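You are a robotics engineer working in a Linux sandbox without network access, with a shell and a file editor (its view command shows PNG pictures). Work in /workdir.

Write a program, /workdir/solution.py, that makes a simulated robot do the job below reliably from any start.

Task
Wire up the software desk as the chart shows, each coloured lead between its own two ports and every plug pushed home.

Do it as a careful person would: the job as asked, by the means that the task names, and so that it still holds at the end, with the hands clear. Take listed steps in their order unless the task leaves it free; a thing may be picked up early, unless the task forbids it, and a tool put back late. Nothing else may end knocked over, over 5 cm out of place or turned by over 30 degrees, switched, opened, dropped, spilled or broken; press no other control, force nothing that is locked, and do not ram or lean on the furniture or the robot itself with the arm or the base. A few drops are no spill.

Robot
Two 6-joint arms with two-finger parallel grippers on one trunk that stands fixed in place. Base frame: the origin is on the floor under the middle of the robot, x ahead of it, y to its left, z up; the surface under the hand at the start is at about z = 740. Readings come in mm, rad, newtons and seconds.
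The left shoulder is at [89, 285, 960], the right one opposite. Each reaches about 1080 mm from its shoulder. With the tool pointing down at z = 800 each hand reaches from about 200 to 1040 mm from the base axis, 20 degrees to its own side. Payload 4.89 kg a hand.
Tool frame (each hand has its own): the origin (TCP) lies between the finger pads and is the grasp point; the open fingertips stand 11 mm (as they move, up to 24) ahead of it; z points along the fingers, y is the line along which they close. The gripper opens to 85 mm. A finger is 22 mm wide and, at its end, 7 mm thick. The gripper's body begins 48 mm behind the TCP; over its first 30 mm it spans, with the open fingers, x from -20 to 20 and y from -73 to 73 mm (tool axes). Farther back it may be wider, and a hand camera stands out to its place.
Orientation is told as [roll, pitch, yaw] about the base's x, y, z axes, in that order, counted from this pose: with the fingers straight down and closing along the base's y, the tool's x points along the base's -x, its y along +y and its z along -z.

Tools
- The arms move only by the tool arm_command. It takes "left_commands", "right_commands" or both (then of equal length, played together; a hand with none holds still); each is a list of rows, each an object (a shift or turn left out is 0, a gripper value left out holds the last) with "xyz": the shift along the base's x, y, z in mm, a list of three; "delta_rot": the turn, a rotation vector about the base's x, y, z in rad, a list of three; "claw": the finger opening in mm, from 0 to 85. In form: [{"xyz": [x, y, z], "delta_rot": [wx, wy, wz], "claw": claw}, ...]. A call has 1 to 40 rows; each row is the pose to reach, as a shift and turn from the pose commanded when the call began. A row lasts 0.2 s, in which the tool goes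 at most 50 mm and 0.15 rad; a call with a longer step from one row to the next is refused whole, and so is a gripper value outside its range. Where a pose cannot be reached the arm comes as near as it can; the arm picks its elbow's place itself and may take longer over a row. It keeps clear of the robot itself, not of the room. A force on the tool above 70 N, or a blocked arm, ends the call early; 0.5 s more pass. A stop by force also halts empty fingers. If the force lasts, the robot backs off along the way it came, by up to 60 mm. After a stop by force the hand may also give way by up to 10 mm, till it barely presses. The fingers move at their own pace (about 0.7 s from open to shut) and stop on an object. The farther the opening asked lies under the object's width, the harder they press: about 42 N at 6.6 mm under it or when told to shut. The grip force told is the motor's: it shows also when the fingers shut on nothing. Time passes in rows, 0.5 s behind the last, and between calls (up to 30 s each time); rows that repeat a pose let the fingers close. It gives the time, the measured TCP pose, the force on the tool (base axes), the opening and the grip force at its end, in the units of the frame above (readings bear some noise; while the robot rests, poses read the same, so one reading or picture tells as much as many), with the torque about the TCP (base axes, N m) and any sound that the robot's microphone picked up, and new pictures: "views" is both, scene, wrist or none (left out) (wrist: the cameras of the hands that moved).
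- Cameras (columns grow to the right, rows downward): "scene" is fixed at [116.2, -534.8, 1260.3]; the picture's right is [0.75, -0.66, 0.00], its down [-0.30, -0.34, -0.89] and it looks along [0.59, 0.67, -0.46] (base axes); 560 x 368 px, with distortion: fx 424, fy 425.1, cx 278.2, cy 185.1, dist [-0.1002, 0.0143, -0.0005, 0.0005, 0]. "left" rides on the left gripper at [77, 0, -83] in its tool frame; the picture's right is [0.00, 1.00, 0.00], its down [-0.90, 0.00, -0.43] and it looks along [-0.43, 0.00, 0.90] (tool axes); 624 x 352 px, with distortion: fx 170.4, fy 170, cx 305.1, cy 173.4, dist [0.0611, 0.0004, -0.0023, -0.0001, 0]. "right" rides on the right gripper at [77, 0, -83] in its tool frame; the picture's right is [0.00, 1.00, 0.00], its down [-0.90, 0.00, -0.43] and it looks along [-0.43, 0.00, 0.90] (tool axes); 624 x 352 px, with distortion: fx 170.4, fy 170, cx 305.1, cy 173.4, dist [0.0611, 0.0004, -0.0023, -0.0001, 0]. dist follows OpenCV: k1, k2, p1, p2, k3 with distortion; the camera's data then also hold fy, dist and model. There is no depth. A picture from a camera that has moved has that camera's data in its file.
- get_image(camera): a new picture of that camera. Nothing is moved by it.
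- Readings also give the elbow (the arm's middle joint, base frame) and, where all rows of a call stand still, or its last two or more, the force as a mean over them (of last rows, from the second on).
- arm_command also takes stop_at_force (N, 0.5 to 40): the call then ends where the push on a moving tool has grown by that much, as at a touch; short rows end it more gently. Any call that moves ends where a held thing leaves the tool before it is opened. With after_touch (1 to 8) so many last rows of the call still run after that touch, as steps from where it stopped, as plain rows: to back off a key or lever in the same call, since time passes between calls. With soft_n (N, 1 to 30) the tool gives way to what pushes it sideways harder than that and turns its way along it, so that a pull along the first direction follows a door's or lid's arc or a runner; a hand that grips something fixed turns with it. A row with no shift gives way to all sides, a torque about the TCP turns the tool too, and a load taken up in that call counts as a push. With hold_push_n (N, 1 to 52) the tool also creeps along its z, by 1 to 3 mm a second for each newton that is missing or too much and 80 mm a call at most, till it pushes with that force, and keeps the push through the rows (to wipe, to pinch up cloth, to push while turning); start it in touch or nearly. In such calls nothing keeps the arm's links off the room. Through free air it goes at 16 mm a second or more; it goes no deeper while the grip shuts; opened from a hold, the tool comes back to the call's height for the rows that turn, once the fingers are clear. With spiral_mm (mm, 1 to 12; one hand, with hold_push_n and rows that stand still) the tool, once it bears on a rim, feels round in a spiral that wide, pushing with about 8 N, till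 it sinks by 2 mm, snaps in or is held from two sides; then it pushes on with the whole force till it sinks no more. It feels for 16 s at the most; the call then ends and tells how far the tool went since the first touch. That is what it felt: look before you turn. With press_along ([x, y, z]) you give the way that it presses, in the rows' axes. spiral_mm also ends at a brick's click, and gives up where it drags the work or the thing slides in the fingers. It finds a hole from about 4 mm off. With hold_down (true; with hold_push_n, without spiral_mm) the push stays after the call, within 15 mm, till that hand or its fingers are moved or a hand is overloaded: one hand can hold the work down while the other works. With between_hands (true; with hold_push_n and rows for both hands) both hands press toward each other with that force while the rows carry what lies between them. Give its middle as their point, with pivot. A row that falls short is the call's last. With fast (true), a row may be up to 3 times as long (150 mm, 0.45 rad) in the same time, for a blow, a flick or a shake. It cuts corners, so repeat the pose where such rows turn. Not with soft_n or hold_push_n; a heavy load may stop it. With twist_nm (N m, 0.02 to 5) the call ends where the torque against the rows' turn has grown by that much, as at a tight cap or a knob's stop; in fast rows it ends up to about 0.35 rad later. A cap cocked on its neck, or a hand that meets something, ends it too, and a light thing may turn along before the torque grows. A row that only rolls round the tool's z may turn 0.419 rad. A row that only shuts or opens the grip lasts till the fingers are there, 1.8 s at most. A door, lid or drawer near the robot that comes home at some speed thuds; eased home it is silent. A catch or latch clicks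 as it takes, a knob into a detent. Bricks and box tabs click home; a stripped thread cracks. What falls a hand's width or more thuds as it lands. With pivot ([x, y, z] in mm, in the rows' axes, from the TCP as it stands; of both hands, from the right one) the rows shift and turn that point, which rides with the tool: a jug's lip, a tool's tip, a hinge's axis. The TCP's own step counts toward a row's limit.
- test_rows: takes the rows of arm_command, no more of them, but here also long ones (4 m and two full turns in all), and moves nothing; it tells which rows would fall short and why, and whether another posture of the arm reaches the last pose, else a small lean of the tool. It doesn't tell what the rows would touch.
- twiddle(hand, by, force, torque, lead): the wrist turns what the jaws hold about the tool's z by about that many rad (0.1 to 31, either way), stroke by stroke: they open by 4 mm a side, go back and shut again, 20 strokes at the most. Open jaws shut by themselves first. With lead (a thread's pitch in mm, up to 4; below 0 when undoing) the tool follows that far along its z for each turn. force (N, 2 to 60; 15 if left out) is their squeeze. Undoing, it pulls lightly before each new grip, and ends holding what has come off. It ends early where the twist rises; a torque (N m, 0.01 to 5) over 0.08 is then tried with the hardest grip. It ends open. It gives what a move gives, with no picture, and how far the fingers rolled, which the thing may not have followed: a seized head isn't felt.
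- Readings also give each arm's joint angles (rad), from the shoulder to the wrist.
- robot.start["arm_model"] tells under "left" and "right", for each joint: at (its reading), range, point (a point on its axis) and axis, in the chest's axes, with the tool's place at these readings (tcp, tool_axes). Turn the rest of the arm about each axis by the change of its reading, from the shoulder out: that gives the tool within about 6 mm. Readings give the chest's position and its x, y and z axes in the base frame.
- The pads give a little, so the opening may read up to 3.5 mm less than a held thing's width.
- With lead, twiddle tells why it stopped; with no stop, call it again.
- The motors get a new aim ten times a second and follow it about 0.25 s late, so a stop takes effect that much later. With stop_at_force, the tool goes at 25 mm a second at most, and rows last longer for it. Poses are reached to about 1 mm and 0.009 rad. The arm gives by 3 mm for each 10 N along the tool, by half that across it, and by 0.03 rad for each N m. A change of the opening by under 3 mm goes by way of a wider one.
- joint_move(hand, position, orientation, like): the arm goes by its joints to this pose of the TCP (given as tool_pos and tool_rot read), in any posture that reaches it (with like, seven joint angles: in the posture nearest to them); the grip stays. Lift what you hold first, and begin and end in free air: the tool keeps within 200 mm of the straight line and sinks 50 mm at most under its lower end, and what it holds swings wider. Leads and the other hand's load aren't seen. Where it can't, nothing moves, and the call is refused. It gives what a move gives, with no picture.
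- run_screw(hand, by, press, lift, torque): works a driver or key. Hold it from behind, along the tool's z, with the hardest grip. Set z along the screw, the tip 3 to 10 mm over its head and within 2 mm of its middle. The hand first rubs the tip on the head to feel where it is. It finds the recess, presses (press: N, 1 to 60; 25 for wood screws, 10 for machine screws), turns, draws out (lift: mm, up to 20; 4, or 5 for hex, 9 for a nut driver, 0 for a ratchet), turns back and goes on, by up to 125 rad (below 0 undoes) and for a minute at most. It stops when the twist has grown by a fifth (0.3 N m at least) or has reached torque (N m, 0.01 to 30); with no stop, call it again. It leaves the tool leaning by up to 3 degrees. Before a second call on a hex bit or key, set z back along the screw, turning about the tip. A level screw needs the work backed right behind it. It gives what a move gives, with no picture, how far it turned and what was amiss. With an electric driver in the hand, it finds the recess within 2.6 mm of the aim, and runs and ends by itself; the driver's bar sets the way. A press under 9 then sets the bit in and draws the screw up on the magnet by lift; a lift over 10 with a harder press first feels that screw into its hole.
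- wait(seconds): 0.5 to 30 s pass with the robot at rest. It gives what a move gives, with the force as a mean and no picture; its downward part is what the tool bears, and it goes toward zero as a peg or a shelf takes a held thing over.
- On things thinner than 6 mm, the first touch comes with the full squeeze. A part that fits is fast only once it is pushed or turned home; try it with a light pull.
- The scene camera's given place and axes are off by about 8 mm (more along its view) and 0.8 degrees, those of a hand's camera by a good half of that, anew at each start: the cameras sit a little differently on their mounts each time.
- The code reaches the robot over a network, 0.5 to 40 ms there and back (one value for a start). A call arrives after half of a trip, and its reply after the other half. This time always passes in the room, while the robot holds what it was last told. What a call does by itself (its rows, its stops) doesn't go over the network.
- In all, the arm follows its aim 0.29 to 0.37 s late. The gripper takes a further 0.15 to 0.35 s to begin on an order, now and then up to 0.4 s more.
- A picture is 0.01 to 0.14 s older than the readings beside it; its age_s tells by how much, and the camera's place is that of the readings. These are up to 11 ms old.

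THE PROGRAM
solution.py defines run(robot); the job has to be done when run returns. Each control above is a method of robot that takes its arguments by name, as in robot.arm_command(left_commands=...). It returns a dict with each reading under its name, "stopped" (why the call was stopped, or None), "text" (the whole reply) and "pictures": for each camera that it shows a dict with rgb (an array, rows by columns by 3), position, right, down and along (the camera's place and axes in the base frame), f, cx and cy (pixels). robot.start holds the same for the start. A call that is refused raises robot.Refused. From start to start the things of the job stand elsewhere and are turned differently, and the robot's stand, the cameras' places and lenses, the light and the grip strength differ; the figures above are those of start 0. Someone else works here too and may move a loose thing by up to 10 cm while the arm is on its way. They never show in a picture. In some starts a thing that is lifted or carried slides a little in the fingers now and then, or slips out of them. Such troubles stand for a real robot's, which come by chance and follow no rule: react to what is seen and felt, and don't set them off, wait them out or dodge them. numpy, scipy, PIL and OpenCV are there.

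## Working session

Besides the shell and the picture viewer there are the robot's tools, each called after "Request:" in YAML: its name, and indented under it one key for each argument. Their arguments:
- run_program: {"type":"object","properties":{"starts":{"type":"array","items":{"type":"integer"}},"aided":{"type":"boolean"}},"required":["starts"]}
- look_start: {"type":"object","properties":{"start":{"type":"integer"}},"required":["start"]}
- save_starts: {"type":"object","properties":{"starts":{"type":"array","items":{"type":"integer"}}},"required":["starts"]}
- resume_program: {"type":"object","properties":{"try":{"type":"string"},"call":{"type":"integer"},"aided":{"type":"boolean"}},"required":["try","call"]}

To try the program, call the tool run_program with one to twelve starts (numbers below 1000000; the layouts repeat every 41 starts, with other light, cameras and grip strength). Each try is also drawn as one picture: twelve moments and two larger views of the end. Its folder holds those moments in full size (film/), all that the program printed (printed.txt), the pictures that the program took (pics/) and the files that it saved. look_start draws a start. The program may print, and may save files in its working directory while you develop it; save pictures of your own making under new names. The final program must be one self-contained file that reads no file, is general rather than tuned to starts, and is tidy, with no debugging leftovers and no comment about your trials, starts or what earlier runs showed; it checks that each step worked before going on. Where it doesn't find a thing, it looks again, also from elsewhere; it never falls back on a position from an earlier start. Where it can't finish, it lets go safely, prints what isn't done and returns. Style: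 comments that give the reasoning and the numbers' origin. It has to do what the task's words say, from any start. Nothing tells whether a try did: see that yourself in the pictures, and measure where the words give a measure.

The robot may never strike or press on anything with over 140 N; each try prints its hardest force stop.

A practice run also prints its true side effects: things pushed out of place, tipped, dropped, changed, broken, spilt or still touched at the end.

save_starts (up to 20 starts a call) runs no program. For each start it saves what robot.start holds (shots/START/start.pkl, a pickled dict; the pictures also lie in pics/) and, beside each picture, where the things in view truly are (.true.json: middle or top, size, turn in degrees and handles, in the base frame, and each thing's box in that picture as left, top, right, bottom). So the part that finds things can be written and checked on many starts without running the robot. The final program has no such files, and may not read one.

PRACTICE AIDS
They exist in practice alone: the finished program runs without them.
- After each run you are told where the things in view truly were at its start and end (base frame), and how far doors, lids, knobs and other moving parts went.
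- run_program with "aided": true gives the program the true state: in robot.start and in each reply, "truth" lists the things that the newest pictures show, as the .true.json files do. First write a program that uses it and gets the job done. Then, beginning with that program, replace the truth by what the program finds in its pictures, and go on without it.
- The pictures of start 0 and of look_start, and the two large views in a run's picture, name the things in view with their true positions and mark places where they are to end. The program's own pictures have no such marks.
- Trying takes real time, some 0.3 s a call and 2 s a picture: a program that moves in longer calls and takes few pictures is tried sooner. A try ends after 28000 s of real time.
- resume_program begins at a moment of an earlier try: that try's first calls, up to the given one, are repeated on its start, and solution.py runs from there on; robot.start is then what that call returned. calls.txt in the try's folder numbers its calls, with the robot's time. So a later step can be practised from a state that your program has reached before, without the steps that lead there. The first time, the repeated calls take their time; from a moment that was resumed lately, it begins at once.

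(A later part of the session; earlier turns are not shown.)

```bash
cd /workdir && cat src/3_*.py src/4_*.py
```

```text
# ---------------------------------------------------------------------------------------------------
# Seeing plugs and cables
# ---------------------------------------------------------------------------------------------------
SURE_FIT, LEAST_FIT = 0.8, 0.55  # a plug in full view fits its outline to 0.9; bare cable to under 0.5


class DeskView(View):
    """A view of the desk, with a map (0 to 1) of each lead's colour and of where the view can be used."""

    def __init__(self, reply, side, panel, mount):
        super().__init__(reply, side)
        self.sight = rays = self.mount(mount).rays()
        down = np.minimum(rays[..., 2], -1e-3)
        u, out, _ = panel.local(self.place + rays * ((panel.desk_z - self.place[2]) / down)[..., None])
        # The devices and the gripper share colours with the leads, and very slanted rays show little.
        usable = (out > 1) & (abs(rays @ panel.along) < -1.2 * down)
        usable[FINGER_ROW:] = False
        self.usable = usable.astype(np.float32)
        self.wood = usable & (u > DESK_U[0]) & (u < DESK_U[1]) & (out < DESK_OUT)

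        # Dividing by the wood's own colour takes out the light and the camera's cast.
        image = cv2.GaussianBlur(self.rgb.astype(np.float32), (0, 0), 0.6)
        image /= np.median(image[self.wood if self.wood.any() else usable], axis=0)
        r, g, b = np.moveaxis(image, -1, 0)
        # The local brightness, so that the arm's soft shadow counts neither as black nor against white.
        shade = cv2.medianBlur(np.uint8(np.clip(image.max(-1) * 128, 0, 255)), 41)
        shade = np.clip(shade / np.float32(128), 0.6, 1.3)
        # Each ramp runs from just above what wood gives to what the middle of a cable gives.
        maps = {"red": ramp((r - np.maximum(g, b)) / (r + 0.1), 0.08, 0.5),
                "green": ramp((g - np.maximum(r, b)) / (g + 0.1), 0.04, 0.34),
                "blue": ramp((b - r) / (b + 0.1), 0.2, 0.6),
                "yellow": np.minimum(ramp((np.minimum(r, g) - b) / (g + 0.1), 0.08, 0.5),
                                     ramp(r / (g + 0.01), 0.5, 0.9))}
        # Against wood any grey is bluish (0.25 on the blue map), so only strong colours rule out black or
        # white. That also tells the grey gloss on a black plug from a shadow, which keeps the wood's hue.
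        coloured = np.max(list(maps.values()), axis=0)
        lightness = np.max([r, g, 0.7 * b], axis=0) / shade - 0.13 * ramp((b - r) / (b + 0.01), 0.1, 0.25)
        maps["black"] = ramp(lightness, 0.64, 0.38) * ramp(coloured, 0.65, 0.3)
        # White is brighter and bluer than wood; so is the blurred rim of a blue lead.
        rim = np.ones((3, 3), np.uint8)
        maps["white"] = (np.minimum(ramp(b / shade, 1.0, 1.3), ramp(b - r, 0, 0.16))
                         * ramp(cv2.dilate(maps["blue"], rim), 0.8, 0.25))
        self.maps = {colour: m.astype(np.float32) for colour, m in maps.items()}
        # Where another lead shows, this one may lie hidden under it: such pixels carry no weight.
        self.weights = {}
        for colour, own in self.maps.items():
            others = cv2.dilate(np.max([m for name, m in self.maps.items() if name != colour], axis=0), rim)
            self.weights[colour] = self.usable * np.maximum(own, ramp(others, 0.8, 0.1))

    def pixel_size(self, points):
        return np.linalg.norm(points - self.place, axis=-1) / self.picture["f"]


def sample_all(views, points, colour):
    """The colour's map and its weight at a grid of points, each stacked over the views."""
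    return np.array([view.sample(points, [view.maps[colour], view.weights[colour]]) for view in views]).swapaxes(0, 1)


class Plug:
    """A level plug, told by the middle of its body and the heading of its tip. A flat one may lie on its edge."""

    def __init__(self, colour, kind, middle, yaw, on_edge=False):
        self.colour, self.kind, self.on_edge, self.fit = colour, kind, on_edge, 0.0
        self.middle, self.yaw = np.array(middle, float), (yaw + np.pi) % (2 * np.pi) - np.pi
        self.ahead, self.left = heading(yaw), heading(yaw + np.pi / 2)
        self.width, self.height, self.length, self.tip = KINDS[kind]
        if on_edge:
            self.width, self.height = self.height, self.width

    def moved(self, shift, turn=0.0):
        return Plug(self.colour, self.kind, self.middle + shift, self.yaw + turn, self.on_edge)

    def point(self, along, across=0.0, up=0.0):
        along, across, up = (np.asarray(a, float)[..., None] for a in np.broadcast_arrays(along, across, up))
        return self.middle + along * self.ahead + across * self.left + up * UP

    def local(self, points):
        q = points - self.middle
        return q @ self.ahead, q @ self.left, q[..., 2]

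    def edges(self, behind=0.0, margin=0.0):
        """Points along the four long edges of the body, carried on for behind and grown by margin."""
        sides = np.array([-0.5, 0.5])
        return self.point(*np.ix_(np.linspace(self.length / 2 + margin, -self.length / 2 - behind - margin, 8),
                                  sides * (self.width + 2 * margin), sides * self.height)).reshape(-1, 3)


def seated_plug(panel, port):
    """The plug as it stands when it is home: the front of its body against the face."""
    kind = CHART[COLOUR_AT[port]][port]
    return Plug(COLOUR_AT[port], kind, panel.point(PORT_U[port], KINDS[kind][2] / 2, PORT_HEIGHT), panel.yaw)


class Silhouettes:
    """What the three sharpest views show of one colour round a point, to fit a plug's outline to."""

    def __init__(self, views, colour, around):
        x, y = np.meshgrid(*[np.arange(-42, 42.1, 1.25)] * 2)
        points = around + np.dstack([x, y, 0 * x])
        views = [view for view in views if view.sample(points, [view.usable])[0].mean() > 0.25] or views
        columns = []
        for view in sorted(views, key=lambda view: view.pixel_size(around))[:3]:
            seen, weight = view.sample(points, [view.maps[colour], view.weights[colour]])
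            slope = (points - view.place) / (around[2] - view.place[2])
            blur = np.full(x.shape, max(1.0, 1.3 * view.pixel_size(around)))
            columns.append(np.dstack([points, slope, seen, weight, blur]).reshape(-1, 9))
        self.samples = np.concatenate(columns)  # a row for each line of sight

    @staticmethod
    def outside(samples, plug):
        """How far each line of sight passes outside body, sleeve and cable, and how far behind the body."""
        axes = np.array([plug.ahead, plug.left]).T
        slope = samples[:, 3:6] @ axes
        x, y = ((samples[:, :3] - plug.middle) @ axes + (plug.middle[2] - samples[:, 2:3]) * slope).T
        # The body is cut at three heights, a little inside its blurred edges.
        body = np.min([np.maximum(abs(x + dz * slope[:, 0]) - plug.length / 2,
                                  abs(y + dz * slope[:, 1]) - plug.width / 2 + 0.5)
                       for dz in (1 - plug.height / 2, 0, plug.height / 2 - 1)], axis=0)
        behind = -x - plug.length / 2
        radius = np.interp(behind, [0, SLEEVE, SLEEVE + 1], [3.0, 2.5, CABLE / 2]) * np.hypot(1, slope[:, 1])
        return np.minimum(body, np.maximum(abs(y) - radius, -behind)), behind

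    def near(self, plug, beside=None):
        """The samples on the plug and in a margin round it, as far back as its cable is surely straight.

        The margin is widest ahead, where a lead must end: that tells a plug from two cables side by side.
        What the plug beside explains carries no weight.
        """
        outside, behind = self.outside(self.samples, plug)
        samples = self.samples[(outside < np.where(behind < -plug.length, 14, 6)) & (behind < SLEEVE + 8)]
        if beside:
            samples[:, 7] *= 1 - self.drawn(samples, beside)
        return samples

    def drawn(self, samples, plug):
        return ramp(self.outside(samples, plug)[0] / samples[:, 8], 1, -1)

    def score(self, plug, beside=None):
        """Nearly 1 for a perfect match; what is hidden or out of view is no evidence and costs a little."""
        samples = self.near(plug, beside)
        drawn, seen, weight = self.drawn(samples, plug), samples[:, 6], samples[:, 7]
        area, shown = np.sum(drawn ** 2) + 1, np.sum(weight * drawn ** 2)
        doubt = 0.03 * area
        return 1 - (np.sum(weight * (drawn - seen) ** 2) + doubt) / (shown + doubt) - 0.15 * (1 - shown / area)

    def fit(self, start, beside=None):
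        """The best plug near the plug start. Its height is held lightly, as one view cannot tell it."""
        plug = start
        for _ in range(2):
            samples = self.near(plug, beside)

            def misses(change):
                trial = plug.moved(change[:3], change[3])
                return np.append(samples[:, 7] * (self.drawn(samples, trial) - samples[:, 6]),
                                 0.7 * (trial.middle[2] - start.middle[2]))

            change = least_squares(misses, np.zeros(4), x_scale=[1, 1, 1, 0.1], max_nfev=12, xtol=1e-3, ftol=1e-3).x
            plug = plug.moved(change[:3], change[3])
        plug.fit = self.score(plug, beside)
        return plug

    def fit_pair(self, one, other):
        """Two plugs close together make one blob: set them side by side on it and fit each beside the other."""
        starts = [[plug.moved(way * (plug.width / 2 + 1) * heading(yaw + np.pi / 2), yaw - plug.yaw)
                   for plug, way in ((one, side), (other, -side))]
                  for yaw, side in product(np.radians(np.arange(0, 360, 15)), (1, -1)[:1 + (one.kind != other.kind)])]
        pairs = []
        for a, b in sorted(starts, key=lambda pair: -self.score(*pair) - self.score(*pair[::-1]))[:4]:
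            for _ in range(2):
                a = self.fit(a, b)
                b = self.fit(b, a)
            pairs.append([a, b])
        return max(pairs, key=lambda pair: min(plug.fit for plug in pair))


def refit(views, plug):
    """The plug as these views show it, starting from where it is believed to be."""
    return Silhouettes(views, plug.colour, plug.middle).fit(plug)


def plug_candidates(views, panel, colour, kinds):
    """Fit the kinds wherever the colour lies thicker on the desk than a cable, but is no mat."""
    u, out = np.meshgrid(np.arange(DESK_U[0] - 60, DESK_U[1] + 60, 1.5), np.arange(4, DESK_OUT, 1.5))
    points = panel.point(u, out, 5)
    foreign = ramp(np.maximum(DESK_U[0] - u, u - DESK_U[1]), 5, 20)  # on a neighbouring desk: less likely ours
    seen, weight = sample_all(views, points, colour)
    mean = (seen * weight).sum(0) / (weight.sum(0) + 0.1)
    # Blurred by 6 mm, a cable leaves 0.27 and the slimmest plug 0.5.
    thick = cv2.GaussianBlur(mean, (0, 0), 4.0) * (cv2.blur(mean, (33, 33)) < 0.45)
    peaks = np.argwhere((thick == ndimage.maximum_filter(thick, 13)) & (thick > 0.31))
    candidates = []
    for peak in sorted(map(tuple, peaks), key=lambda peak: foreign[peak] - thick[peak])[:7]:
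        silhouettes, lying, fits = Silhouettes(views, colour, points[peak]), {}, []
        for kind in sorted(set(kinds)):
            width, height = KINDS[kind][:2]
            flat = Plug(colour, kind, panel.point(u[peak], out[peak], height / 2), 0.0)
            lying[kind] = max((flat.moved(0, yaw) for yaw in np.radians(np.arange(0, 360, 15))), key=silhouettes.score)
            fits.append(max((silhouettes.fit(lying[kind].moved(0, turn)) for turn in (0, np.pi)), key=lambda p: p.fit))
            if width != height and fits[-1].fit < 0.9:
                middle = np.append(fits[-1].middle[:2], panel.desk_z + width / 2)
                fits.append(silhouettes.fit(Plug(colour, kind, middle, fits[-1].yaw, on_edge=True)))
                fits[-1].fit -= 0.04  # plugs seldom come to lie so
        best = max(plug.fit for plug in fits)
        fits = [plug for plug in fits if plug.fit > best - 0.06]  # the rest is clearly the wrong kind
        if len(kinds) == 2 and best < LEAST_FIT + 0.1 and thick[peak] > 0.55 and not foreign[peak]:
            fits += silhouettes.fit_pair(lying[kinds[0]], lying[kinds[1]])
        for plug in fits:
            plug.fit -= 0.2 * foreign[peak]
        candidates += fits
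    return candidates


def one_lead(a, b):
    """Whether two plugs can be the ends of one lead: not in the same place, nor farther apart than it is long."""
    along, across, up = a.local(b.middle)
    same = abs(along) < a.length / 2 and abs(across) < (a.width + b.width) / 2 - 2.5 and abs(up) < 15
    return not same and np.hypot(along, across) < LEAD


def find_loose_plugs(views, panel, colour, ports):
    """The likeliest plugs for these open ports of one lead, as {port: plug}. One with no trace is left out."""
    kinds = [CHART[colour][port] for port in ports]
    candidates = [plug for plug in plug_candidates(views, panel, colour, kinds) if plug.fit > 0.1]
    best, best_fit = {}, 0.0
    for choice in permutations(candidates + [None] * len(ports), len(ports)):
        found = {port: plug for port, plug in zip(ports, choice) if plug}
        plugs = list(found.values())
        ends = plugs + [seated_plug(panel, port) for port in CHART[colour] if port not in ports]
        if any(plug.kind != CHART[colour][port] for port, plug in found.items()) or (len(ends) == 2 and not one_lead(*ends)):
            continue
        # Of two like plugs the left one goes to the left port, so that the lead isn't crossed.
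        if len(plugs) == 2 and kinds[0] == kinds[1] and (plugs[1].middle - plugs[0].middle) @ panel.along < 0:
            continue
        fit = sum(plug.fit ** 4 for plug in plugs)  # so that one sure plug outweighs two doubtful ones
        if fit > best_fit:
            best, best_fit = found, fit
    return best


def find_cables(views, panel):
    """For each colour the points of its lead, one for each 2 x 2 mm of desk that it lies on or arches over.

    A pixel of a lead is put at the height along its line of sight at which the other views agree best.
    Each part of the desk is taken from the nearest view.
    """
    heights = np.arange(CABLE / 2, PORT_HEIGHT + 6, 2.0)
    cables = {}
    for colour in CHART:
        cells = {}
        for view in views:
            rays = view.sight[(view.maps[colour] > 0.45) & view.wood]
            if not len(rays):
                continue
            points = view.place + rays[:, None] * ((panel.desk_z + heights - view.place[2]) / rays[:, 2:])[..., None]
            seen, weight = sample_all([other for other in views if other is not view] or views, points, colour)
            agreed = ((seen * weight).sum(0) + 0.1) / (weight.sum(0) + 0.3) - 0.004 * heights  # in doubt, low
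            points = points[np.arange(len(points)), agreed.argmax(1)][agreed.max(1) > 0.25]
            nearest = np.min([np.where(other.shows(points), other.pixel_size(points), np.inf) for other in views], 0)
            for point in points[view.pixel_size(points) < 1.03 * nearest]:
                cells[tuple(point[:2] // 2)] = point
< truncated lines 261-358 >
....cables[plug.colour][~own], self.other_leads(plug.colour)])
        return points[np.linalg.norm(points - plug.middle, axis=1) < 75]

    @staticmethod
    def solid_cost(solids, pose, opening):
        """Poses are reached to 1 mm or so, and 8 N from above knock a seated plug out."""
        gap = beyond_gripper(solids, pose, opening)[0].min(initial=np.inf)
        return IMPOSSIBLE if gap < 2 else 3 * np.exp((2 - gap) / 3)

    def cable_cost(self, cables, pose, opening, gap, top):
        """The cost of the cables in the way when the fingers come down on something of height top.

        A point stands for about 1 mm of cable. Between the fingers it would be taken along. Under their
        tips it keeps them 3.5 mm off the desk, which is the worse the flatter the thing is. Against
        their sides it is just bent away, which matters only close behind a seated plug.
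        """
        outside, x, y = beyond_gripper(cables, pose, opening)
        _, out, height = self.panel.local(cables)
        reached = 0.1 + 0.9 * ramp(height, gap - 1, gap + 2) if gap > CABLE else 1.0
        between = reached * ramp(abs(y) - opening / 2, 2, -1) * ramp(abs(x), PAD + 4, PAD)
        under = reached * ramp(abs(y) - opening / 2, FINGER + 2, FINGER - 1) * ramp(abs(x), PAD + 2, PAD - 1)
        brushed = ramp(outside, 3, 0) * (0.06 + 0.4 * ramp(out, 70, 50) * (height > 10))
        landing = np.interp(top, [CABLE, 6.5, 10], [12, 8, 3]) * (1 - np.exp(-under.sum() / 5))
        return 0.7 * between.sum() + landing + brushed.sum()


def direct_grasp(obstacles, cables, port, side):
    """Of about a thousand ways to come straight down on a plug, the safest both there and at its port."""
    panel, plug = obstacles.panel, obstacles.loose[port]
    solids, port_solids = (obstacles.solids_near(place, port) for place in (plug.middle, panel.port(port)))
    top = top_of(panel, plug)
    best = Grasp(16.5, 0.0, LOW_GAP, 0.0, plug.width + 10)
    # Held above the cables, the fingers need a tall plug and no swivel, or they ride over it as they shut.
    gaps = (LOW_GAP, HIGH_GAP) if plug.height > HIGH_GAP + 3 else (LOW_GAP,)
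    # At 16.5 mm the pads stay 5.5 mm short of the face when the plug is home.
    for gap, back, tilt in product(gaps, np.arange(16.5, plug.length + 1, 3.0), np.radians([0, 5, 10, 15, 21])):
        # The length over which the pads' leaning lower edge overlaps the body's side by 2 mm.
        overlapping = (top - 2 - gap) / max(np.tan(tilt), 1e-3)
        contact = min(back + PAD, plug.length) - max(back - PAD, back + PAD - overlapping)
        grasp = Grasp(back, tilt, gap, 0.0, plug.width)
        place = grasp.pose(panel, plug)[0]
        home = grasp.home_pose(panel, plug, port, place)
        cost = (0.25 * (2 * PAD - contact) + (2 + 4 * ramp(plug.height, 10, 8)) * (gap > LOW_GAP)
                + obstacles.solid_cost(port_solids, home, plug.width) * (not plug.on_edge)
                + 0.4 * max(0, overreach(side, place, tilt), overreach(side, home[0], tilt)))
        if contact < 9 or cost >= best.cost:
            continue
        for swivel, play in product(np.radians([0, 10, -10, 20, -20] if gap == LOW_GAP else [0]), (10, 14, 6)):
            opening = KINDS[plug.kind][0] + play + 2 * PAD * np.tan(abs(swivel))
            grasp = Grasp(back, tilt, gap, swivel, opening)
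            grasp.cost = cost + 0.2 * abs(np.degrees(swivel)) + {10: 0, 14: 0.3, 6: 1.5}[play]
            if grasp.cost < best.cost:
                pose = grasp.pose(panel, plug)
                grasp.cost += obstacles.solid_cost(solids, pose, opening)
                grasp.cost += obstacles.cable_cost(cables, pose, opening, gap, top)
                best = min(best, grasp, key=lambda g: g.cost)
    return best


def sweeping_grasp(obstacles, cables, port, side):
    """A grasp that first pushes aside the cable that lies over the plug, or None if there is no such."""
    panel, plug = obstacles.panel, obstacles.loose[port]
    top = top_of(panel, plug)
    along, across, _ = plug.local(cables)
    height = panel.local(cables)[2]
    near = (abs(along + 4) < plug.length / 2 + 8) & (abs(across) < plug.width / 2 + 10)
    covering = cables[near & (height > top - 1), :2]
    if len(covering) < 4:
        return None
    # Where that cable slopes down beside the plug it is drawn along as well.
    swept = near & (height > CABLE + 1)
    grasp = direct_grasp(obstacles, cables[~swept], port, side)
    course = np.linalg.svd(covering - covering.mean(0))[2][0]
    place, axes = grasp.skimming_pose(panel, plug)
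    solids, high = obstacles.solids_near(place, port), cables[height > top - 2]
    entries = []
    for way, turn in product((12, 17, 22, 28, 35, 43), np.radians(np.arange(0, 360, 22.5))):
        outward = heading(plug.yaw + turn)
        glancing = abs(outward[:2] @ course)
        if glancing < 0.75:
            pose = place + way * outward, axes
            # Pushed toward the rear the cable is best out of the way: it then can't hang on the tip.
            cost = (0.08 * way + 4 * glancing - np.cos(turn) + np.sum(ramp(beyond_gripper(high, pose, 0)[0], 4, 1))
                    + max(obstacles.solid_cost(solids, (place + part * way * outward, axes), 0) for part in (0, 0.5, 1)))
            entries.append((cost, way * outward))
    cost, grasp.sweep = min(entries, key=lambda entry: entry[0])
    grasp.cost += 5 + cost
    return grasp


def best_grasp(obstacles, port, side):
    cables = obstacles.cables_near(obstacles.loose[port])
    direct = direct_grasp(obstacles, cables, port, side)
    sweeping = sweeping_grasp(obstacles, cables, port, side) if direct.cost > 6 else None
    return sweeping if sweeping and sweeping.cost < direct.cost else direct


def way_from_under(obstacles, plug, grasp):
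    """How far a grasped plug must be drawn back before it can rise without taking anything along on its front."""
    pushed_forward = grasp.sweep is not None and grasp.sweep @ plug.ahead < -3
    cleared = grasp.sweep is not None and not pushed_forward
    along, across, up = plug.local(np.concatenate([obstacles.fixed] + [obstacles.cables_near(plug)] * (not cleared)))
    pads, end = plug.length / 2 - grasp.back + PAD, plug.length / 2 + plug.tip
    over = (abs(across) < plug.width / 2 + 2) & (up > 2) & (along > pads - 2 * PAD * pushed_forward) & (along < end + 2)
    return end + 5 - max(pads, along[over].min()) if over.sum() > 2 else 0.0


def expected_cable(panel, ends):
    """The course of a lead between two (u, out): two legs of 152 mm that meet in a bend of 22 mm radius."""
    left, right = sorted(ends)
    middle, half = (left[0] + right[0]) / 2, (right[0] - left[0]) / 2
    bend = (left[1] + right[1]) / 2 + np.sqrt(max(152 ** 2 - (half - 22) ** 2, 0))
    corners = np.array([left, (middle - 22, bend), (middle, bend + 25), (middle + 22, bend), right])
    u, out = (np.interp(np.linspace(0, 4, 100), range(5), values) for values in corners.T)
    return panel.point(u, out, 15)


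def hindrance(obstacles, colour, newly_seated, port):
    """What the lead of this colour is expected to cost the plug for port, once newly_seated of its ends are in."""
    panel, loose = obstacles.panel, obstacles.loose
    plug = loose[port]
    u, out, _ = panel.local(plug.middle)
    # A seated plug stands out by 42 mm with its sleeve, at a height where the gripper is 2 x 27 mm wide.
    cost = sum(25 * ramp(abs(u - PORT_U[end]), 42, 30) * ramp(out, 68, 48) for end in newly_seated)
    if colour == plug.colour:
        for end in newly_seated:
            # A lead is stiff: one end moved toward the other shoves it along, one moved away only swings it.
            start = panel.local(loose[end].middle)[0]
            toward = (PORT_U[end] - start) * np.sign(u - start)
            cost += 10 * ramp(toward, -20, 40) + 2 * ramp(out, 70, 40) * ramp(-toward, 0, 100)
        return cost
    plugged = [end for end in CHART[colour] if end in newly_seated or end in obstacles.seated]
    if newly_seated:
        ends = [(PORT_U[end], 40.0) if end in plugged or end not in loose
                else panel.local(loose[end].point(-25))[:2] for end in CHART[colour]]
        points, doubt = expected_cable(panel, ends), 4 + 0.08 * out  # friction leaves the bend 20 mm off or so
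    else:
        points, doubt = obstacles.cables[colour], 0.0
    if not len(points):
        return cost
    miss = cdist(points[:, :2], plug.point([-8, 0, 8])[:, :2]).min() - plug.width / 2
    spread = np.hypot(6, doubt)
    cost += (14 if plugged else 4) * (6 / spread) ** 0.7 * np.exp(-0.5 * (max(miss, 0) / spread) ** 2)
    own = obstacles.cables[plug.colour]
    if not len(own):
        return cost
    # A lead that is taken from under another hooks round it, and its other end is thrown about.
    near = own[np.linalg.norm(own - plug.middle, axis=1) < 140]
    cost += 4 * bool(plugged) * ramp(cdist(points[:, :2], near[:, :2]).min(initial=np.inf), 20, 5)
    # Crossed leads are often interlocked: the first to be moved drags the other, and may push its plugs together.
    if cdist(obstacles.cables[colour][:, :2], own[:, :2]).min(initial=np.inf) < 5:
        travel = sum(np.linalg.norm(panel.port(end) - loose[end].middle) for end in newly_seated)
        cost += travel * (0.03 if all(end in loose for end in CHART[plug.colour]) else 0.01)
    return cost


def next_port(obstacles, costs_now):
    """The port to begin with in the order that lets the leads hinder each other least."""
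    loose, hinders = frozenset(obstacles.loose), lru_cache(maxsize=None)(partial(hindrance, obstacles))

    def beginning_with(port, waiting):
        cost = sum(hinders(colour, (loose - waiting).intersection(CHART[colour]), port) for colour in CHART)
        return cost + cheapest(waiting - {port})

    @lru_cache(maxsize=None)
    def cheapest(waiting):
        return min((beginning_with(port, waiting) for port in waiting), default=0.0)

    return min(costs_now, key=lambda port: costs_now[port] + beginning_with(port, loose))


def crowding(obstacles, port, plug):
    """The cost of leaving the plug for port at this place: it wants 25 mm of bare desk round it, away from the ports."""
    u, out, _ = obstacles.panel.local(plug.middle)
    if not (DESK_U[0] + 10 < u < DESK_U[1] - 10 and out < DESK_OUT - 70):
        return IMPOSSIBLE
    others = np.concatenate([obstacles.other_leads(plug.colour), obstacles.solids_near(plug.middle, port)])
    room = cdist(others[:, :2], plug.point([-10, 0, 15])[:, :2]).min(initial=np.inf)
    return 10 * ramp(room - plug.width / 2, 25, 3) + 30 * ramp(out, 85, 45)


def free_place(obstacles, port, plug):
    """A place close by where a held plug can be laid down in the open."""
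    shifts = [way * heading(turn) for way, turn in product((0, 25, 50, 75), np.radians(np.arange(0, 360, 30)))]
    return plug.moved(min(shifts, key=lambda s: crowding(obstacles, port, plug.moved(s)) + 0.06 * np.linalg.norm(s)))


def follow_cable(plug, points, length=200, step=6.0):
    """Places along the plug's cable and the heading toward the plug at each, from the end of the sleeve on."""
    place, yaw, trail, unseen = plug.point(-plug.length / 2 - SLEEVE), plug.yaw, [], 0
    for _ in range(int(length / step)):
        q = points - place
        back, aside = -q @ heading(yaw), q @ heading(yaw + np.pi / 2)
        ahead = (back > step / 2) & (back < 2.5 * step) & (abs(aside) < 3 + 0.5 * back) & (abs(q[:, 2]) < 10)
        unseen = 0 if ahead.sum() > 2 else unseen + 1
        if unseen > 4:  # up to 25 mm may lie hidden under other leads
            break
        if not unseen:
            yaw -= np.arctan2(aside[ahead].mean(), back[ahead].mean())
        place = place - step * heading(yaw)
        if not unseen:
            trail.append((place, yaw))
    return trail


def pinches(obstacles, port, side, tried):
    """The places where the cable of a loose plug can be pinched, as (cost, spot, heading, length of cable to the plug)."""
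    panel, plug = obstacles.panel, obstacles.loose[port]
    own, others = obstacles.cables[plug.colour], obstacles.other_leads(plug.colour)
    found, length, last = [], 0.0, plug.middle
    for spot, yaw in follow_cable(plug, own):
        length, last = length + np.linalg.norm(spot - last), spot
        pose = fingers_at(panel, spot, yaw, 0.0, LOW_GAP)
        strand = (abs((own - spot) @ heading(yaw + np.pi / 2)) < 5.5) & (own[:, 2] < spot[2] + 10)
        cables = np.concatenate([own[~strand], others])
        cost = (obstacles.solid_cost(obstacles.solids_near(spot, port), pose, PINCH_OPENING)
                + obstacles.cable_cost(cables, pose, PINCH_OPENING, LOW_GAP, CABLE)
                + 0.4 * max(0, overreach(side, spot, 0)) + 0.02 * length
                + sum(8 * ramp(np.linalg.norm(spot - place), 25, 10) for place in tried))
        if length > plug.length / 2 + SLEEVE + PAD and abs(np.cos(yaw - panel.yaw) + 1) > 0.1:
            found.append((cost, spot, yaw, length))
    return sorted(found, key=lambda pinch: pinch[0])


def best_tow(obstacles, port, side, tried):
    """Where to pinch the cable of an awkward plug, and where to draw it so that the plug comes into the open.

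    Returns the cost and the tool poses of both. The plug trails after the fingers on its length of cable.
    """
    panel, plug = obstacles.panel, obstacles.loose[port]
    others = obstacles.other_leads(plug.colour)
    anchors = [panel.port(end) for end in CHART[plug.colour] if end in obstacles.seated]
    best = IMPOSSIBLE, None, None
    for pinch_cost, spot, yaw, length in pinches(obstacles, port, side, tried)[:8]:
        for way, turn in product((35, 55, 80, 105), np.radians(np.arange(-112.5, 113, 22.5))):
            goal = spot - way * heading(yaw + turn)
            towed_yaw = np.arctan2(*(plug.middle - goal)[1::-1])
            reach = min(np.linalg.norm(plug.middle - spot), np.linalg.norm(plug.middle - goal))
            towed = Plug(plug.colour, plug.kind, goal + reach * heading(towed_yaw), towed_yaw)
            taut = any(length + np.linalg.norm(goal - anchor) > LEAD - 50 for anchor in anchors)
            if taut or panel.local(goal)[1] > DESK_OUT - 20 or np.linalg.norm(towed.middle - plug.middle) < 20:
                continue
            # Ploughing through a lead that arches over the desk draws it tight against the fingers.
            passed = cdist(others[:, :2], np.linspace(spot, goal, 8)[2:, :2]).min(1) < PAD
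            cost = (pinch_cost + 0.02 * way + 0.6 * crowding(obstacles, port, towed) + 0.4 * max(0, overreach(side, goal, 0))
                    + min(5, 0.1 * np.sum(passed & (panel.local(others)[2] > 7))))
            if cost < best[0]:
                pose = fingers_at(panel, goal, towed_yaw, 0.0, TOW_GAP)
                cost += obstacles.solid_cost(obstacles.solids_near(goal, port), pose, 2 * PINCH_OPENING)
                best = min(best, (cost, fingers_at(panel, spot, yaw, 0.0, LOW_GAP), pose), key=lambda tow: tow[0])
    return best
```

```bash
cd /workdir && tail -8 src/3_leads.py; sed -n 1,100p src/4_plan.py
```

```text
            points = points[np.arange(len(points)), agreed.argmax(1)][agreed.max(1) > 0.25]
            nearest = np.min([np.where(other.shows(points), other.pixel_size(points), np.inf) for other in views], 0)
            for point in points[view.pixel_size(points) < 1.03 * nearest]:
                cells[tuple(point[:2] // 2)] = point
        cables[colour] = np.reshape(list(cells.values()), (-1, 3))
    return cables


# ---------------------------------------------------------------------------------------------------
# Choosing a grasp and an order. Costs share one scale: 1 is a nuisance, 10 a good chance of trouble.
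# ---------------------------------------------------------------------------------------------------
IMPOSSIBLE = 100.0
FINGER = 7.0  # the thickness of a fingertip
PINCH_OPENING = CABLE + 7  # to come down astride a cable
LOW_GAP, HIGH_GAP = 0.5, CABLE + 0.4  # under the fingertips: just off the desk, or just over a cable on it
TOW_GAP = 7.0  # a towed cable passes over those on the desk, and falls gently from there
ARM_BASE = {"left": np.array([60.0, 420.0]), "right": np.array([60.0, -420.0])}  # from the arm model


def beyond_gripper(points, pose, opening):
    """How far each point lies outside a box model of the gripper and its camera, and its tool x and y.

    The widths are those of the robot's description, filled in from pictures of the fingers. The
    model only widens away from the fingertips, so it also holds for the way in along the fingers.
    """
    x, y, z = ((points - pose[0]) @ pose[1]).T
    half_y = np.interp(z, [-68, -27, -10, 13, 14, FINGERTIP], [65, *(opening / 2 + np.array([32, 16, 13, 8, FINGER]))])
    half_x = np.interp(z, [-80, -78, -16, -14, 13, 14], [38, 20, 20, 13.5, 13.5, PAD])
    half_x = np.where((x > 0) & (z < -60), 97, half_x)
    return np.max([abs(x) - half_x, abs(y) - half_y, z - FINGERTIP], axis=0), x, y


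def overreach(side, place, tilt):
    """How far a place lies beyond easy reach. The arm is straight at 923 mm, and 4 mm later per degree of lean."""
    return np.linalg.norm(place[:2] - ARM_BASE[side]) - 900 - 4 * np.degrees(tilt)


def fingers_at(panel, spot, yaw, tilt, gap):
    """The tool pose whose pads are centred on spot, with their lower corner at gap above the desk."""
    axes = attitude(yaw, tilt)
    z = panel.desk_z + gap + FINGERTIP * np.cos(tilt) + PAD * np.sin(tilt)
    return spot - axes[:, 2] * (z - spot[2]) / np.cos(tilt), axes


def top_of(panel, plug):
    """The height of the plug's upper side. Under 2 mm the measured lift off the desk is mere noise."""
    lift = plug.middle[2] - plug.height / 2 - panel.desk_z
    return plug.height + (lift if lift > 2 else 0.0)


class Grasp:
    """A way to take a plug from above.

    back is the way from the body's front to the pads' middle. The fingers lean by tilt, and do so
    again at the port, so that the plug is level there. They may come down turned by swivel against
    the plug, which they then turn into line as they shut. With a sweep they first come down shut,
    shifted by that much, and move in just over the plug, pushing a cable that covers it ahead of them.
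    """

    def __init__(self, back, tilt, gap, swivel, opening):
        self.back, self.tilt, self.gap, self.swivel, self.opening = back, tilt, gap, swivel, opening
        self.sweep, self.cost = None, IMPOSSIBLE

    def spot(self, plug):
        return plug.point(plug.length / 2 - self.back)

    def pose(self, panel, plug):
        return fingers_at(panel, self.spot(plug), plug.yaw + self.swivel, self.tilt, self.gap)

    def skimming_pose(self, panel, plug):
        return fingers_at(panel, self.spot(plug), plug.yaw + self.swivel, 0.0, top_of(panel, plug) + 1)

    def home_pose(self, panel, plug, port, held_at):
        """The tool pose at which the plug is home in the port, if it was grasped with the TCP at held_at."""
        ahead = self.back + (self.spot(plug) - held_at) @ heading(plug.yaw + self.swivel)
        above = held_at[2] - (panel.desk_z + top_of(panel, plug) - plug.height / 2)
        return panel.port(port) - ahead * panel.inward + above * UP, attitude(panel.yaw, self.tilt)


class Obstacles:
    """What the gripper must keep clear of: devices and plugs for certain, cables if it can."""

    def __init__(self, panel, seated, loose, cables):
        self.panel, self.seated, self.loose, self.cables = panel, set(seated), loose, cables
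        faces = [panel.point(*np.ix_(np.linspace(left, right, 25), [0], np.linspace(0, top, 14))).reshape(-1, 3)
                 for left, right, top, _ in DEVICES]
        self.fixed = np.concatenate(faces + [seated_plug(panel, port).edges(behind=SLEEVE) for port in seated])

    def solids_near(self, place, port):
        """All but the plug for this port. Other loose plugs count a little smaller, as a nudge does them no harm."""
        solids = np.concatenate([self.fixed] + [plug.edges(margin=-1.5) for other, plug in self.loose.items()
                                                if other != port and plug.fit > LEAST_FIT])
        return solids[np.linalg.norm(solids[:, :2] - place[:2], axis=1) < 150]

    def other_leads(self, colour):
        return np.concatenate([points for name, points in self.cables.items() if name != colour])

    def cables_near(self, plug):
        """The cable points round a plug, without the plug itself and the start of its own cable."""
        along, across, up = plug.local(self.cables[plug.colour])
        own = (abs(across) < plug.width / 2 + 5) & (along < plug.length / 2 + plug.tip + 5) & (up < plug.height / 2 + 6)
        points = np.concatenate([self.cables[plug.colour][~own], self.other_leads(plug.colour)])
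        return points[np.linalg.norm(points - plug.middle, axis=1) < 75]

    @staticmethod
    def solid_cost(solids, pose, opening):
        """Poses are reached to 1 mm or so, and 8 N from above knock a seated plug out."""
        gap = beyond_gripper(solids, pose, opening)[0].min(initial=np.inf)
```

```bash
cd /workdir && cat src/5_*.py src/6_*.py
```

```text
# ---------------------------------------------------------------------------------------------------
# Moving the hands. A pose is a pair: the TCP's place and the tool's axes.
# ---------------------------------------------------------------------------------------------------
GENTLE = 5.0  # ends a guarded move: ten times the force's noise, and less than pulls a plug out
PUSH = 20.0  # a plug takes about 10 N to go home


def turn_between(start, end):
    return Rotation.from_matrix(end @ start.T).as_rotvec()


def turned(axes, turn):
    return Rotation.from_rotvec(turn).as_matrix() @ axes


def shifted(pose, shift):
    return pose[0] + shift, pose[1]


def withdrawn(pose, way):
    """The pose drawn back along the fingers."""
    return shifted(pose, -way * pose[1][:, 2])


class Hand:
    """One hand's readings and its aim: the pose last commanded, from which a call's rows count."""

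    def __init__(self, side, reply):
        self.side = side
        self.read(reply)
        self.aim = self.pose

    def read(self, reply):
        self.pose = tool_pose(reply, self.side)
        self.place, self.width = self.pose[0], reply[self.side + "_width"]
        self.force = np.array(reply[self.side + "_wrist_force"], float)

    def path(self, poses, step):
        """The way through the poses, cut into rows well inside the limits of 50 mm and 0.15 rad."""
        path = [self.aim]
        for goal, goal_axes in poses:
            place, axes = path[-1]
            turn = turn_between(axes, goal_axes)
            count = int(np.ceil(max(np.linalg.norm(goal - place) / step, np.linalg.norm(turn) / 0.12, 1)))
            path += [(place + k / count * (goal - place), turned(axes, k / count * turn)) for k in range(1, count + 1)]
        return path[1:]

    def row(self, pose):
        return {"xyz": (pose[0] - self.aim[0]).tolist(), "delta_rot": turn_between(self.aim[1], pose[1]).tolist()}

    def aim_at(self, goal, trust):
        """Take goal as the aim, moved toward the measured pose by the share trust."""
        self.aim = goal[0] + trust * (self.place - goal[0]), turned(goal[1], trust * turn_between(goal[1], self.pose[1]))


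class Robot:
    """Moves by absolute poses, and keeps what the microphone picks up."""

    def __init__(self, robot):
        self.robot, self.reply, self.heard = robot, robot.start, []
        self.hands = {side: Hand(side, robot.start) for side in SIDES}

    def command(self, **arguments):
        self.reply = self.robot.arm_command(**arguments)
        for line in re.findall(r"heard:(.*)", self.reply["text"]):
            self.heard += re.findall(r"snap|pop", line)
        for hand in self.hands.values():
            hand.read(self.reply)

    def move(self, ways, claw=None, step=40.0, trust=0.4, **options):
        """Take each hand of ways ({hand: poses}) through its poses. True if all of them got there.

        claw is an opening for the first hand. The commanded pose is never told, so in free air the
        aim is drawn toward the readings by the share trust, which keeps it from drifting.
        """
        paths = {hand: hand.path(poses, step) for hand, poses in ways.items()}
        count = max(map(len, paths.values())) + 1  # one row at rest, for the arm's lag
        for first in range(0, count, 40):
            parts = {hand: [path[min(k, len(path) - 1)] for k in range(first, min(first + 40, count))]
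                     for hand, path in paths.items()}
            rows = {hand.side + "_commands": [hand.row(pose) for pose in part] for hand, part in parts.items()}
            if claw is not None:
                next(iter(rows.values()))[0]["claw"] = float(claw)
            self.command(**rows, **options)
            short = any(np.linalg.norm(hand.place - part[-1][0]) > 10 for hand, part in parts.items())
            failed = short or bool(self.reply["stopped"])
            for hand, part in parts.items():
                hand.aim_at(part[-1], 1.0 if failed else trust)
            if failed:
                return False
        return True

    def settle(self, hand, pose, free_along, within):
        """Correct the 1 or 2 mm that friction in the joints leaves, except along the way that comes next."""
        for _ in range(3):
            error = pose[0] - hand.place
            if np.linalg.norm(error - (error @ free_along) * free_along) < within:
                break
            hand.aim = hand.place, hand.aim[1]
            self.move({hand: [pose]}, trust=0.0, stop_at_force=GENTLE)

    def grip(self, hand, opening):
        self.command(**{hand.side + "_commands": [{"claw": float(min(opening, 85))}, {}, {}]})

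    def push(self, hand, direction, spiral):
        """Press along direction, feeling round for the hole. True if a plug was heard to snap home."""
        before = len(self.heard)
        self.command(**{hand.side + "_commands": [{}] * 3}, hold_push_n=PUSH, spiral_mm=spiral,
                     press_along=direction.tolist())
        hand.aim = hand.pose
        return self.heard[before:][-1:] == ["snap"]


# ---------------------------------------------------------------------------------------------------
# The job
# ---------------------------------------------------------------------------------------------------
TRAVEL_HEIGHT = 155.0  # of the TCP; the fingertips then clear the tallest device by 25 mm
HOVER = 50.0  # from this far above its grasp a plug is in full view of the hand's camera
CARRY_LIFT = 28.0  # above the ports, so that a carried plug passes over the seated ones
MOST_TRIES = 12  # grasps and tows for each plug

# Camera places (u, out, height, yaw, tilt) of the left and the right hand.
# For the calibration the ports are seen from near, from both sides and from above.
CALIBRATION = [((130, 170, 170, 0, 25), (450, 170, 170, 0, 25)),
               ((150, 160, 130, 30, 40), (470, 160, 130, 30, 40)),
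               ((110, 160, 130, -30, 40), (430, 160, 130, -30, 40)),
               ((130, 105, 190, 0, 6), (450, 105, 190, 0, 6))]
# Cables run mostly toward the devices, so views side by side tell their heights.
SURVEY = [((150, 280, 255), (440, 280, 255)), ((40, 110, 255), (370, 150, 255)), ((210, 150, 255), (540, 110, 255))]
# If a plug is missing: closer, and from the desk's ends.
SEARCH = [((150, 80, 200), (440, 80, 200)), ((-10, 200, 220), (600, 200, 220))]
PARKED = {"left": (-30, 260, 330), "right": (620, 260, 330)}


class Job:
    def __init__(self, robot):
        self.robot = Robot(robot)
        self.hands = list(self.robot.hands.values())
        self.panel = self.mounts = None
        self.placed = set()  # ports where a plug was left, and has been seen ever since
        self.latched = set()  # those of them whose plug is known to be home
        self.pops = 0  # how many of the pops heard have been looked into
        self.tries = dict.fromkeys(COLOUR_AT, 0)
        self.misses = dict.fromkeys(COLOUR_AT, 0)  # failed grasps since the plug was last towed
        self.pinched = []  # where cables were pinched, so that a tow that didn't help isn't repeated

    # ----- looking -----

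    def look(self, poses, **options):
        """Take both hands to their poses and return the reply with their pictures."""
        self.robot.move({hand: [pose] for hand, pose in zip(self.hands, poses)}, views="wrist", **options)
        return self.robot.reply

    def desk_views(self, stations):
        replies = [self.look([self.panel.camera_pose(*place) for place in station]) for station in stations]
        return [DeskView(reply, side, self.panel, self.mounts[side]) for reply in replies for side in SIDES]

    def find_devices(self):
        """Find the panel and calibrate the cameras, from another place if the first gives no sure answer."""
        for x, y in ((660, 0), (600, 100), (700, -100), (560, 0)):
            reply = self.look([(np.array([x, y + aside, DESK_Z + 190]), attitude(0, np.radians(35)))
                               for aside in (170, -170)])
            views = [View(reply, side) for side in SIDES]
            panel, score = max(map(find_panel, views), key=lambda found: found[1])
            if score < 0.55:  # the devices give 0.7 or more
                continue
            panel, mounts, _, _ = calibrate(views, panel, dict.fromkeys(SIDES, np.zeros(6)), (14,))
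            for station in CALIBRATION:
                reply = self.look([panel.camera_pose(*place) for place in station])
                views += [View(reply, side) for side in SIDES]
            self.panel, self.mounts, count, miss = calibrate(views, panel, mounts, (14, 6, 3))
            if count >= 10 and miss < 0.35:  # a good fit has about 25 sightings a camera and misses by 0.15 px
                return True
        self.panel = None
        return False

    def in_port(self, views, port):
        """Whether a plug stands in this port. An empty port fits at 0 or less, a taken one at 0.65 or more."""
        home = seated_plug(self.panel, port)
        plug = refit(views, home)
        along, across, up = home.local(plug.middle)
        return plug.fit > 0.3 and abs(across) < 6 and abs(up) < 8 and along > -home.tip

    def survey(self):
        """Look at the desk, check the placed plugs, and find the loose plugs and the cables."""
        views = self.desk_views(SURVEY)
        gone = {port for port in self.placed if not self.in_port(views, port)}
        pops = self.robot.heard.count("pop")
        if pops - self.pops > len(gone & self.latched):
            self.latched = set()  # one has come loose but still hangs in its port, which pictures can't tell
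        self.placed, self.latched, self.pops = self.placed - gone, self.latched - gone, pops
        for stations in ([], SEARCH):
            views += self.desk_views(stations)
            loose = {}
            for colour, ends in CHART.items():
                ports = [port for port in ends if port not in self.placed]
                loose.update(find_loose_plugs(views, self.panel, colour, ports) if ports else {})
            if sum(plug.fit > LEAST_FIT for plug in loose.values()) + len(self.placed) == len(PORTS):
                break
        return Obstacles(self.panel, self.placed, loose, find_cables(views, self.panel))

    # ----- moving one hand -----

    def approach(self, hand, pose, opening):
        """Bring the hand over a pose while the other makes room; returns its view from there, or None."""
        other, = (h for h in self.hands if h is not hand)
        hover = withdrawn(pose, HOVER)
        above = shifted(hover, (self.panel.desk_z + TRAVEL_HEIGHT - hover[0][2]) * UP)
        if not (self.robot.move({hand: [above], other: [self.panel.camera_pose(*PARKED[other.side])]}, claw=opening)
                and self.robot.move({hand: [hover]}, step=20, views="wrist")):
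            return None
        return DeskView(self.robot.reply, hand.side, self.panel, self.mounts[hand.side])

    def sweep(self, hand, plug, grasp):
        """Push the cable off the plug with shut fingers, then open them there, which holds it aside."""
        robot, skimming = self.robot, grasp.skimming_pose(self.panel, plug)
        entry = shifted(skimming, grasp.sweep)
        if not robot.move({hand: [withdrawn(entry, 35)]}, claw=0, step=10):
            return False
        robot.move({hand: [entry]}, step=4, stop_at_force=GENTLE)
        robot.settle(hand, entry, grasp.sweep / np.linalg.norm(grasp.sweep), 0.6)
        if not robot.move({hand: [skimming]}, step=3, trust=0.0, stop_at_force=GENTLE):
            return False
        robot.settle(hand, skimming, UP, 0.8)
        robot.grip(hand, grasp.opening)
        return True

    def come_down(self, hand, pose):
        """Go to just above a pose and get well centred on it."""
        near = withdrawn(pose, 14)
        arrived = self.robot.move({hand: [near]}, step=5, stop_at_force=GENTLE)
        if arrived:
            self.robot.settle(hand, near, UP, 0.8)
        return arrived

    def take(self, hand, pose, width, slack):
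        """Go the last bit down and shut the fingers, unless something kept them more than slack too high."""
        for last in (False, True):
            if not self.robot.move({hand: [pose]}, step=2.5, trust=0.0, stop_at_force=GENTLE):
                hand.aim = hand.pose  # they have landed on a cable, and shall not press on it
            if last or hand.place[2] - pose[0][2] < 1.5:
                break
            self.robot.grip(hand, width + 2)  # closer together they may slip off it
        if hand.place[2] - pose[0][2] > slack:
            return False
        self.robot.grip(hand, 0)
        return True

    def leave(self, hand, opening):
        """Open the fingers just enough and draw them out along their length, then up to travel height."""
        self.robot.grip(hand, opening)
        clear = withdrawn(hand.aim, 45)
        upright = attitude(np.arctan2(-clear[1][0, 1], clear[1][1, 1]), 0.0)
        poses = [clear, (np.append(clear[0][:2], max(clear[0][2], self.panel.desk_z + TRAVEL_HEIGHT)), upright)]
        for _ in range(4):
            if self.robot.move({hand: poses}, step=15, stop_at_force=GENTLE):
                return
            # A taut cable clings to a finger. It drops off once the hand goes a little the way it pulls.
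            pull = np.append(hand.force[:2], 0)
            give = 20 * pull / max(np.linalg.norm(pull), 2.0)
            self.robot.move({hand: [shifted(hand.pose, give)]}, step=5, stop_at_force=GENTLE)
            poses = [(np.append(hand.place[:2], poses[-1][0][2]), upright)]

    def carry(self, hand, poses, force=GENTLE):
        """Move with a held plug, stopping if its lead catches. True if it got there still in the fingers."""
        width = hand.width
        return self.robot.move({hand: poses}, stop_at_force=force) and abs(hand.width - width) < 2

    # ----- the steps of the work -----

    def pick(self, hand, plug, grasp):
        """Grasp a loose plug. Returns it as last seen, and what went wrong or None."""
        panel = self.panel
        view = self.approach(hand, grasp.pose(panel, plug), grasp.opening)
        if view is None:
            return plug, "the hand did not get over it"
        seen = refit([view], plug)
        if seen.fit < min(SURE_FIT, plug.fit) - 0.3 or np.linalg.norm((seen.middle - plug.middle)[:2]) > 5:
            return plug, "it no longer lay where it was seen"
        plug = seen if seen.fit > plug.fit - 0.1 else plug
        pose = grasp.pose(panel, plug)
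        in_place = self.come_down(hand, pose) if grasp.sweep is None else self.sweep(hand, plug, grasp)
        if not (in_place and self.take(hand, pose, plug.width, top_of(panel, plug) - grasp.gap - 2)):
            return plug, "something was in the fingers' way"
        # The pads read a plug's width to 0.4 mm; a cable caught beside it adds 2 mm or more.
        for on_edge, width in enumerate(KINDS[plug.kind][:2]):
            if abs(hand.width - width) < 1.2:
                middle = plug.middle if on_edge == plug.on_edge else np.append(plug.middle[:2], panel.desk_z + plug.width / 2)
                return Plug(plug.colour, plug.kind, middle, plug.yaw, bool(on_edge)), None
        return plug, f"the fingers closed on {hand.width} mm"

    def connect(self, hand, obstacles, port, grasp):
        """Take a loose plug and push it home in its port. Returns what went wrong, or None."""
        panel = self.panel
        plug, trouble = self.pick(hand, obstacles.loose[port], grasp)
        if trouble:
            return trouble
        held = hand.pose
        home = grasp.home_pose(panel, plug, port, hand.place)
        ready = shifted(home, -(plug.tip + 5) * panel.inward)
        over = shifted(ready, CARRY_LIFT * UP - 12 * panel.inward)
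        freed = shifted(withdrawn(held, 2), -way_from_under(obstacles, plug, grasp) * plug.ahead)
        lifted = withdrawn(freed, over[0][2] - freed[0][2])
        # It is turned toward the devices only when far enough out for its tip to pass their faces.
        turned_in = lifted[0] - max(0, panel.local(over[0])[1] + 10 - panel.local(lifted[0])[1]) * panel.inward, home[1]
        if not self.carry(hand, [withdrawn(held, 2), freed, lifted]):
            trouble = "its lead caught as it was lifted"
        elif plug.on_edge:
            trouble = "it lay on its edge"
        elif not self.carry(hand, [turned_in, over]):
            trouble = "its lead caught on the way"
        elif self.insert(hand, plug, port, ready):
            return None
        else:
            trouble = "it did not snap home"
            self.robot.move({hand: [ready, over]}, step=15)
        if abs(hand.width - plug.width) > 2:
            return "it slipped from the fingers"
        self.lay_down(hand, plug, held, free_place(obstacles, port, plug))
        return trouble

    def insert(self, hand, plug, port, ready):
        """Push the held plug home from the pose ready; a wider spiral finds the hole if it has slid in the fingers."""
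        robot, inward = self.robot, self.panel.inward
        if not self.carry(hand, [shifted(ready, -6 * inward), ready]):
            return False
        self.placed.add(port)  # even if it slips from the fingers it may stay there, which the next look will tell
        for spiral in (4, 9):
            robot.settle(hand, ready, inward, 0.5)
            if robot.push(hand, inward, spiral):
                self.latched.add(port)
                return True
            if abs(hand.width - plug.width) > 2:
                return False
            robot.move({hand: [shifted(hand.pose, ((ready[0] - hand.place) @ inward) * inward), ready]}, step=5)
        return False

    def lay_down(self, hand, plug, held, place):
        """Put a plug that was grasped at the pose held down at another place, where it can be grasped afresh."""
        pose = shifted(held, place.middle - plug.middle + UP)
        if plug.on_edge:
            # Rolled by 50 degrees it is past its balance and falls flat. The wrist leans to its own side,
            # and the fingers stay high enough for the lower one to open.
            roll = np.radians(50) * plug.ahead * (-1 if hand.side == "left" else 1) * np.sign(plug.ahead[0])
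            lift = (plug.height / 2 * np.cos(np.radians(50)) + (plug.width / 2 + 12) * np.sin(np.radians(50))
                    - plug.height / 2)
            pose = place.middle + turned(pose[0] - place.middle, roll) + lift * UP, turned(pose[1], roll)
        self.carry(hand, [(np.append(pose[0][:2], max(hand.place[2], pose[0][2] + 15)), pose[1])], 2 * GENTLE)
        self.robot.move({hand: [pose]}, step=4, stop_at_force=GENTLE)

    def tow(self, hand, pinch, goal):
        """Pinch a cable and draw it to the goal, low over the desk, so that its plug slides into the open."""
        self.pinched.append(pinch[0] - FINGERTIP * UP)
        # A cable sinks into the pads and reads 1.3 to 3.5 mm; two cables read twice that.
        if not (self.approach(hand, pinch, PINCH_OPENING) and self.come_down(hand, pinch)
                and self.take(hand, pinch, CABLE, 2) and 0.8 < hand.width < 2 * CABLE + 1):
            return "the fingers did not close on its cable"
        self.carry(hand, [withdrawn(pinch, TOW_GAP), goal])
        return None

    def press_home(self, hand, port):
        """Grasp a plug that stands in its port but may not be latched, push it, and try it with a light pull."""
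        panel, plug = self.panel, seated_plug(self.panel, port)
        axes = attitude(panel.yaw, np.radians(15))
        pose = panel.port(port) - 20 * panel.inward - (FINGERTIP - 12) * axes[:, 2], axes
        if not (self.approach(hand, pose, plug.width + 10) and self.come_down(hand, withdrawn(pose, 8))
                and self.take(hand, pose, plug.width, 4)):
            return "something was in the fingers' way"
        if abs(hand.width - plug.width) > 2:
            self.placed.discard(port)
            return f"the fingers closed on {hand.width} mm at its port"
        if not self.robot.push(hand, panel.inward, 2):
            home = hand.pose
            if self.robot.move({hand: [shifted(home, -8 * panel.inward)]}, step=0.5, stop_at_force=GENTLE - 2):
                return None if self.insert(hand, plug, port, shifted(home, -(plug.tip + 5) * panel.inward)) else "it did not snap home"
            self.robot.push(hand, panel.inward, 2)
        self.latched.add(port)
        return None

    def hand_for(self, *places):
        return min(self.hands, key=lambda hand: max(overreach(hand.side, place, 0) for place in places))

    def work_on(self, obstacles, port):
        """Take one step toward connecting this port. Returns the hand that was used, and what went wrong or None."""
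        if port in self.placed:
            hand = self.hand_for(self.panel.port(port))
            return hand, self.press_home(hand, port)
        plug = obstacles.loose[port]
        hand = self.hand_for(plug.middle, self.panel.port(port))
        grasp = best_grasp(obstacles, port, hand.side)
        # A grasp that has failed is worse than it looks, and a plug that is hardly seen can't be grasped at all.
        grasp_cost = grasp.cost + 5 * self.misses[port] if plug.fit > LEAST_FIT else IMPOSSIBLE
        tow_cost, pinch, goal = best_tow(obstacles, port, hand.side, self.pinched)
        if pinch and tow_cost + 7 < grasp_cost:
            trouble = self.tow(hand, pinch, goal)
            self.misses[port] *= bool(trouble)
        elif grasp_cost < IMPOSSIBLE:
            trouble = self.connect(hand, obstacles, port, grasp)
            self.misses[port] += bool(trouble)
        else:
            trouble = "there is no room to grasp it"
        return hand, trouble

    def wire_up(self):
        if not self.find_devices():
            print("The devices were not found.")
            return
        while True:
            obstacles = self.survey()
            # A plug that is doubtful or has failed may be freed by moving the others, so it waits if it can.
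            delays = {port: 2 * self.misses[port] + 0.5 * self.tries[port] + 10 * max(0, SURE_FIT - plug.fit)
                      for port, plug in obstacles.loose.items() if self.tries[port] < MOST_TRIES}
            unsure = [port for port in self.placed - self.latched if self.tries[port] < MOST_TRIES]
            if not delays and not unsure:
                return
            port = min(unsure) if unsure else next_port(obstacles, delays)
            self.tries[port] += 1
            hand, trouble = self.work_on(obstacles, port)
            self.leave(hand, hand.width + 8)
            if trouble:
                print(f"The {COLOUR_AT[port]} plug for {PORTS[port][0]}: {trouble}.")

    def finish(self):
        if self.panel:
            self.look([self.panel.camera_pose(*PARKED[side]) for side in SIDES])
        missing = [f"{COLOUR_AT[port]} to {PORTS[port][0]}" for port in sorted(set(COLOUR_AT) - self.latched)]
        print("Not done: " + ", ".join(missing) + "." if missing else "All twelve plugs are home.")


def run(robot):
    job = Job(robot)
    job.wire_up()
    job.finish()
```

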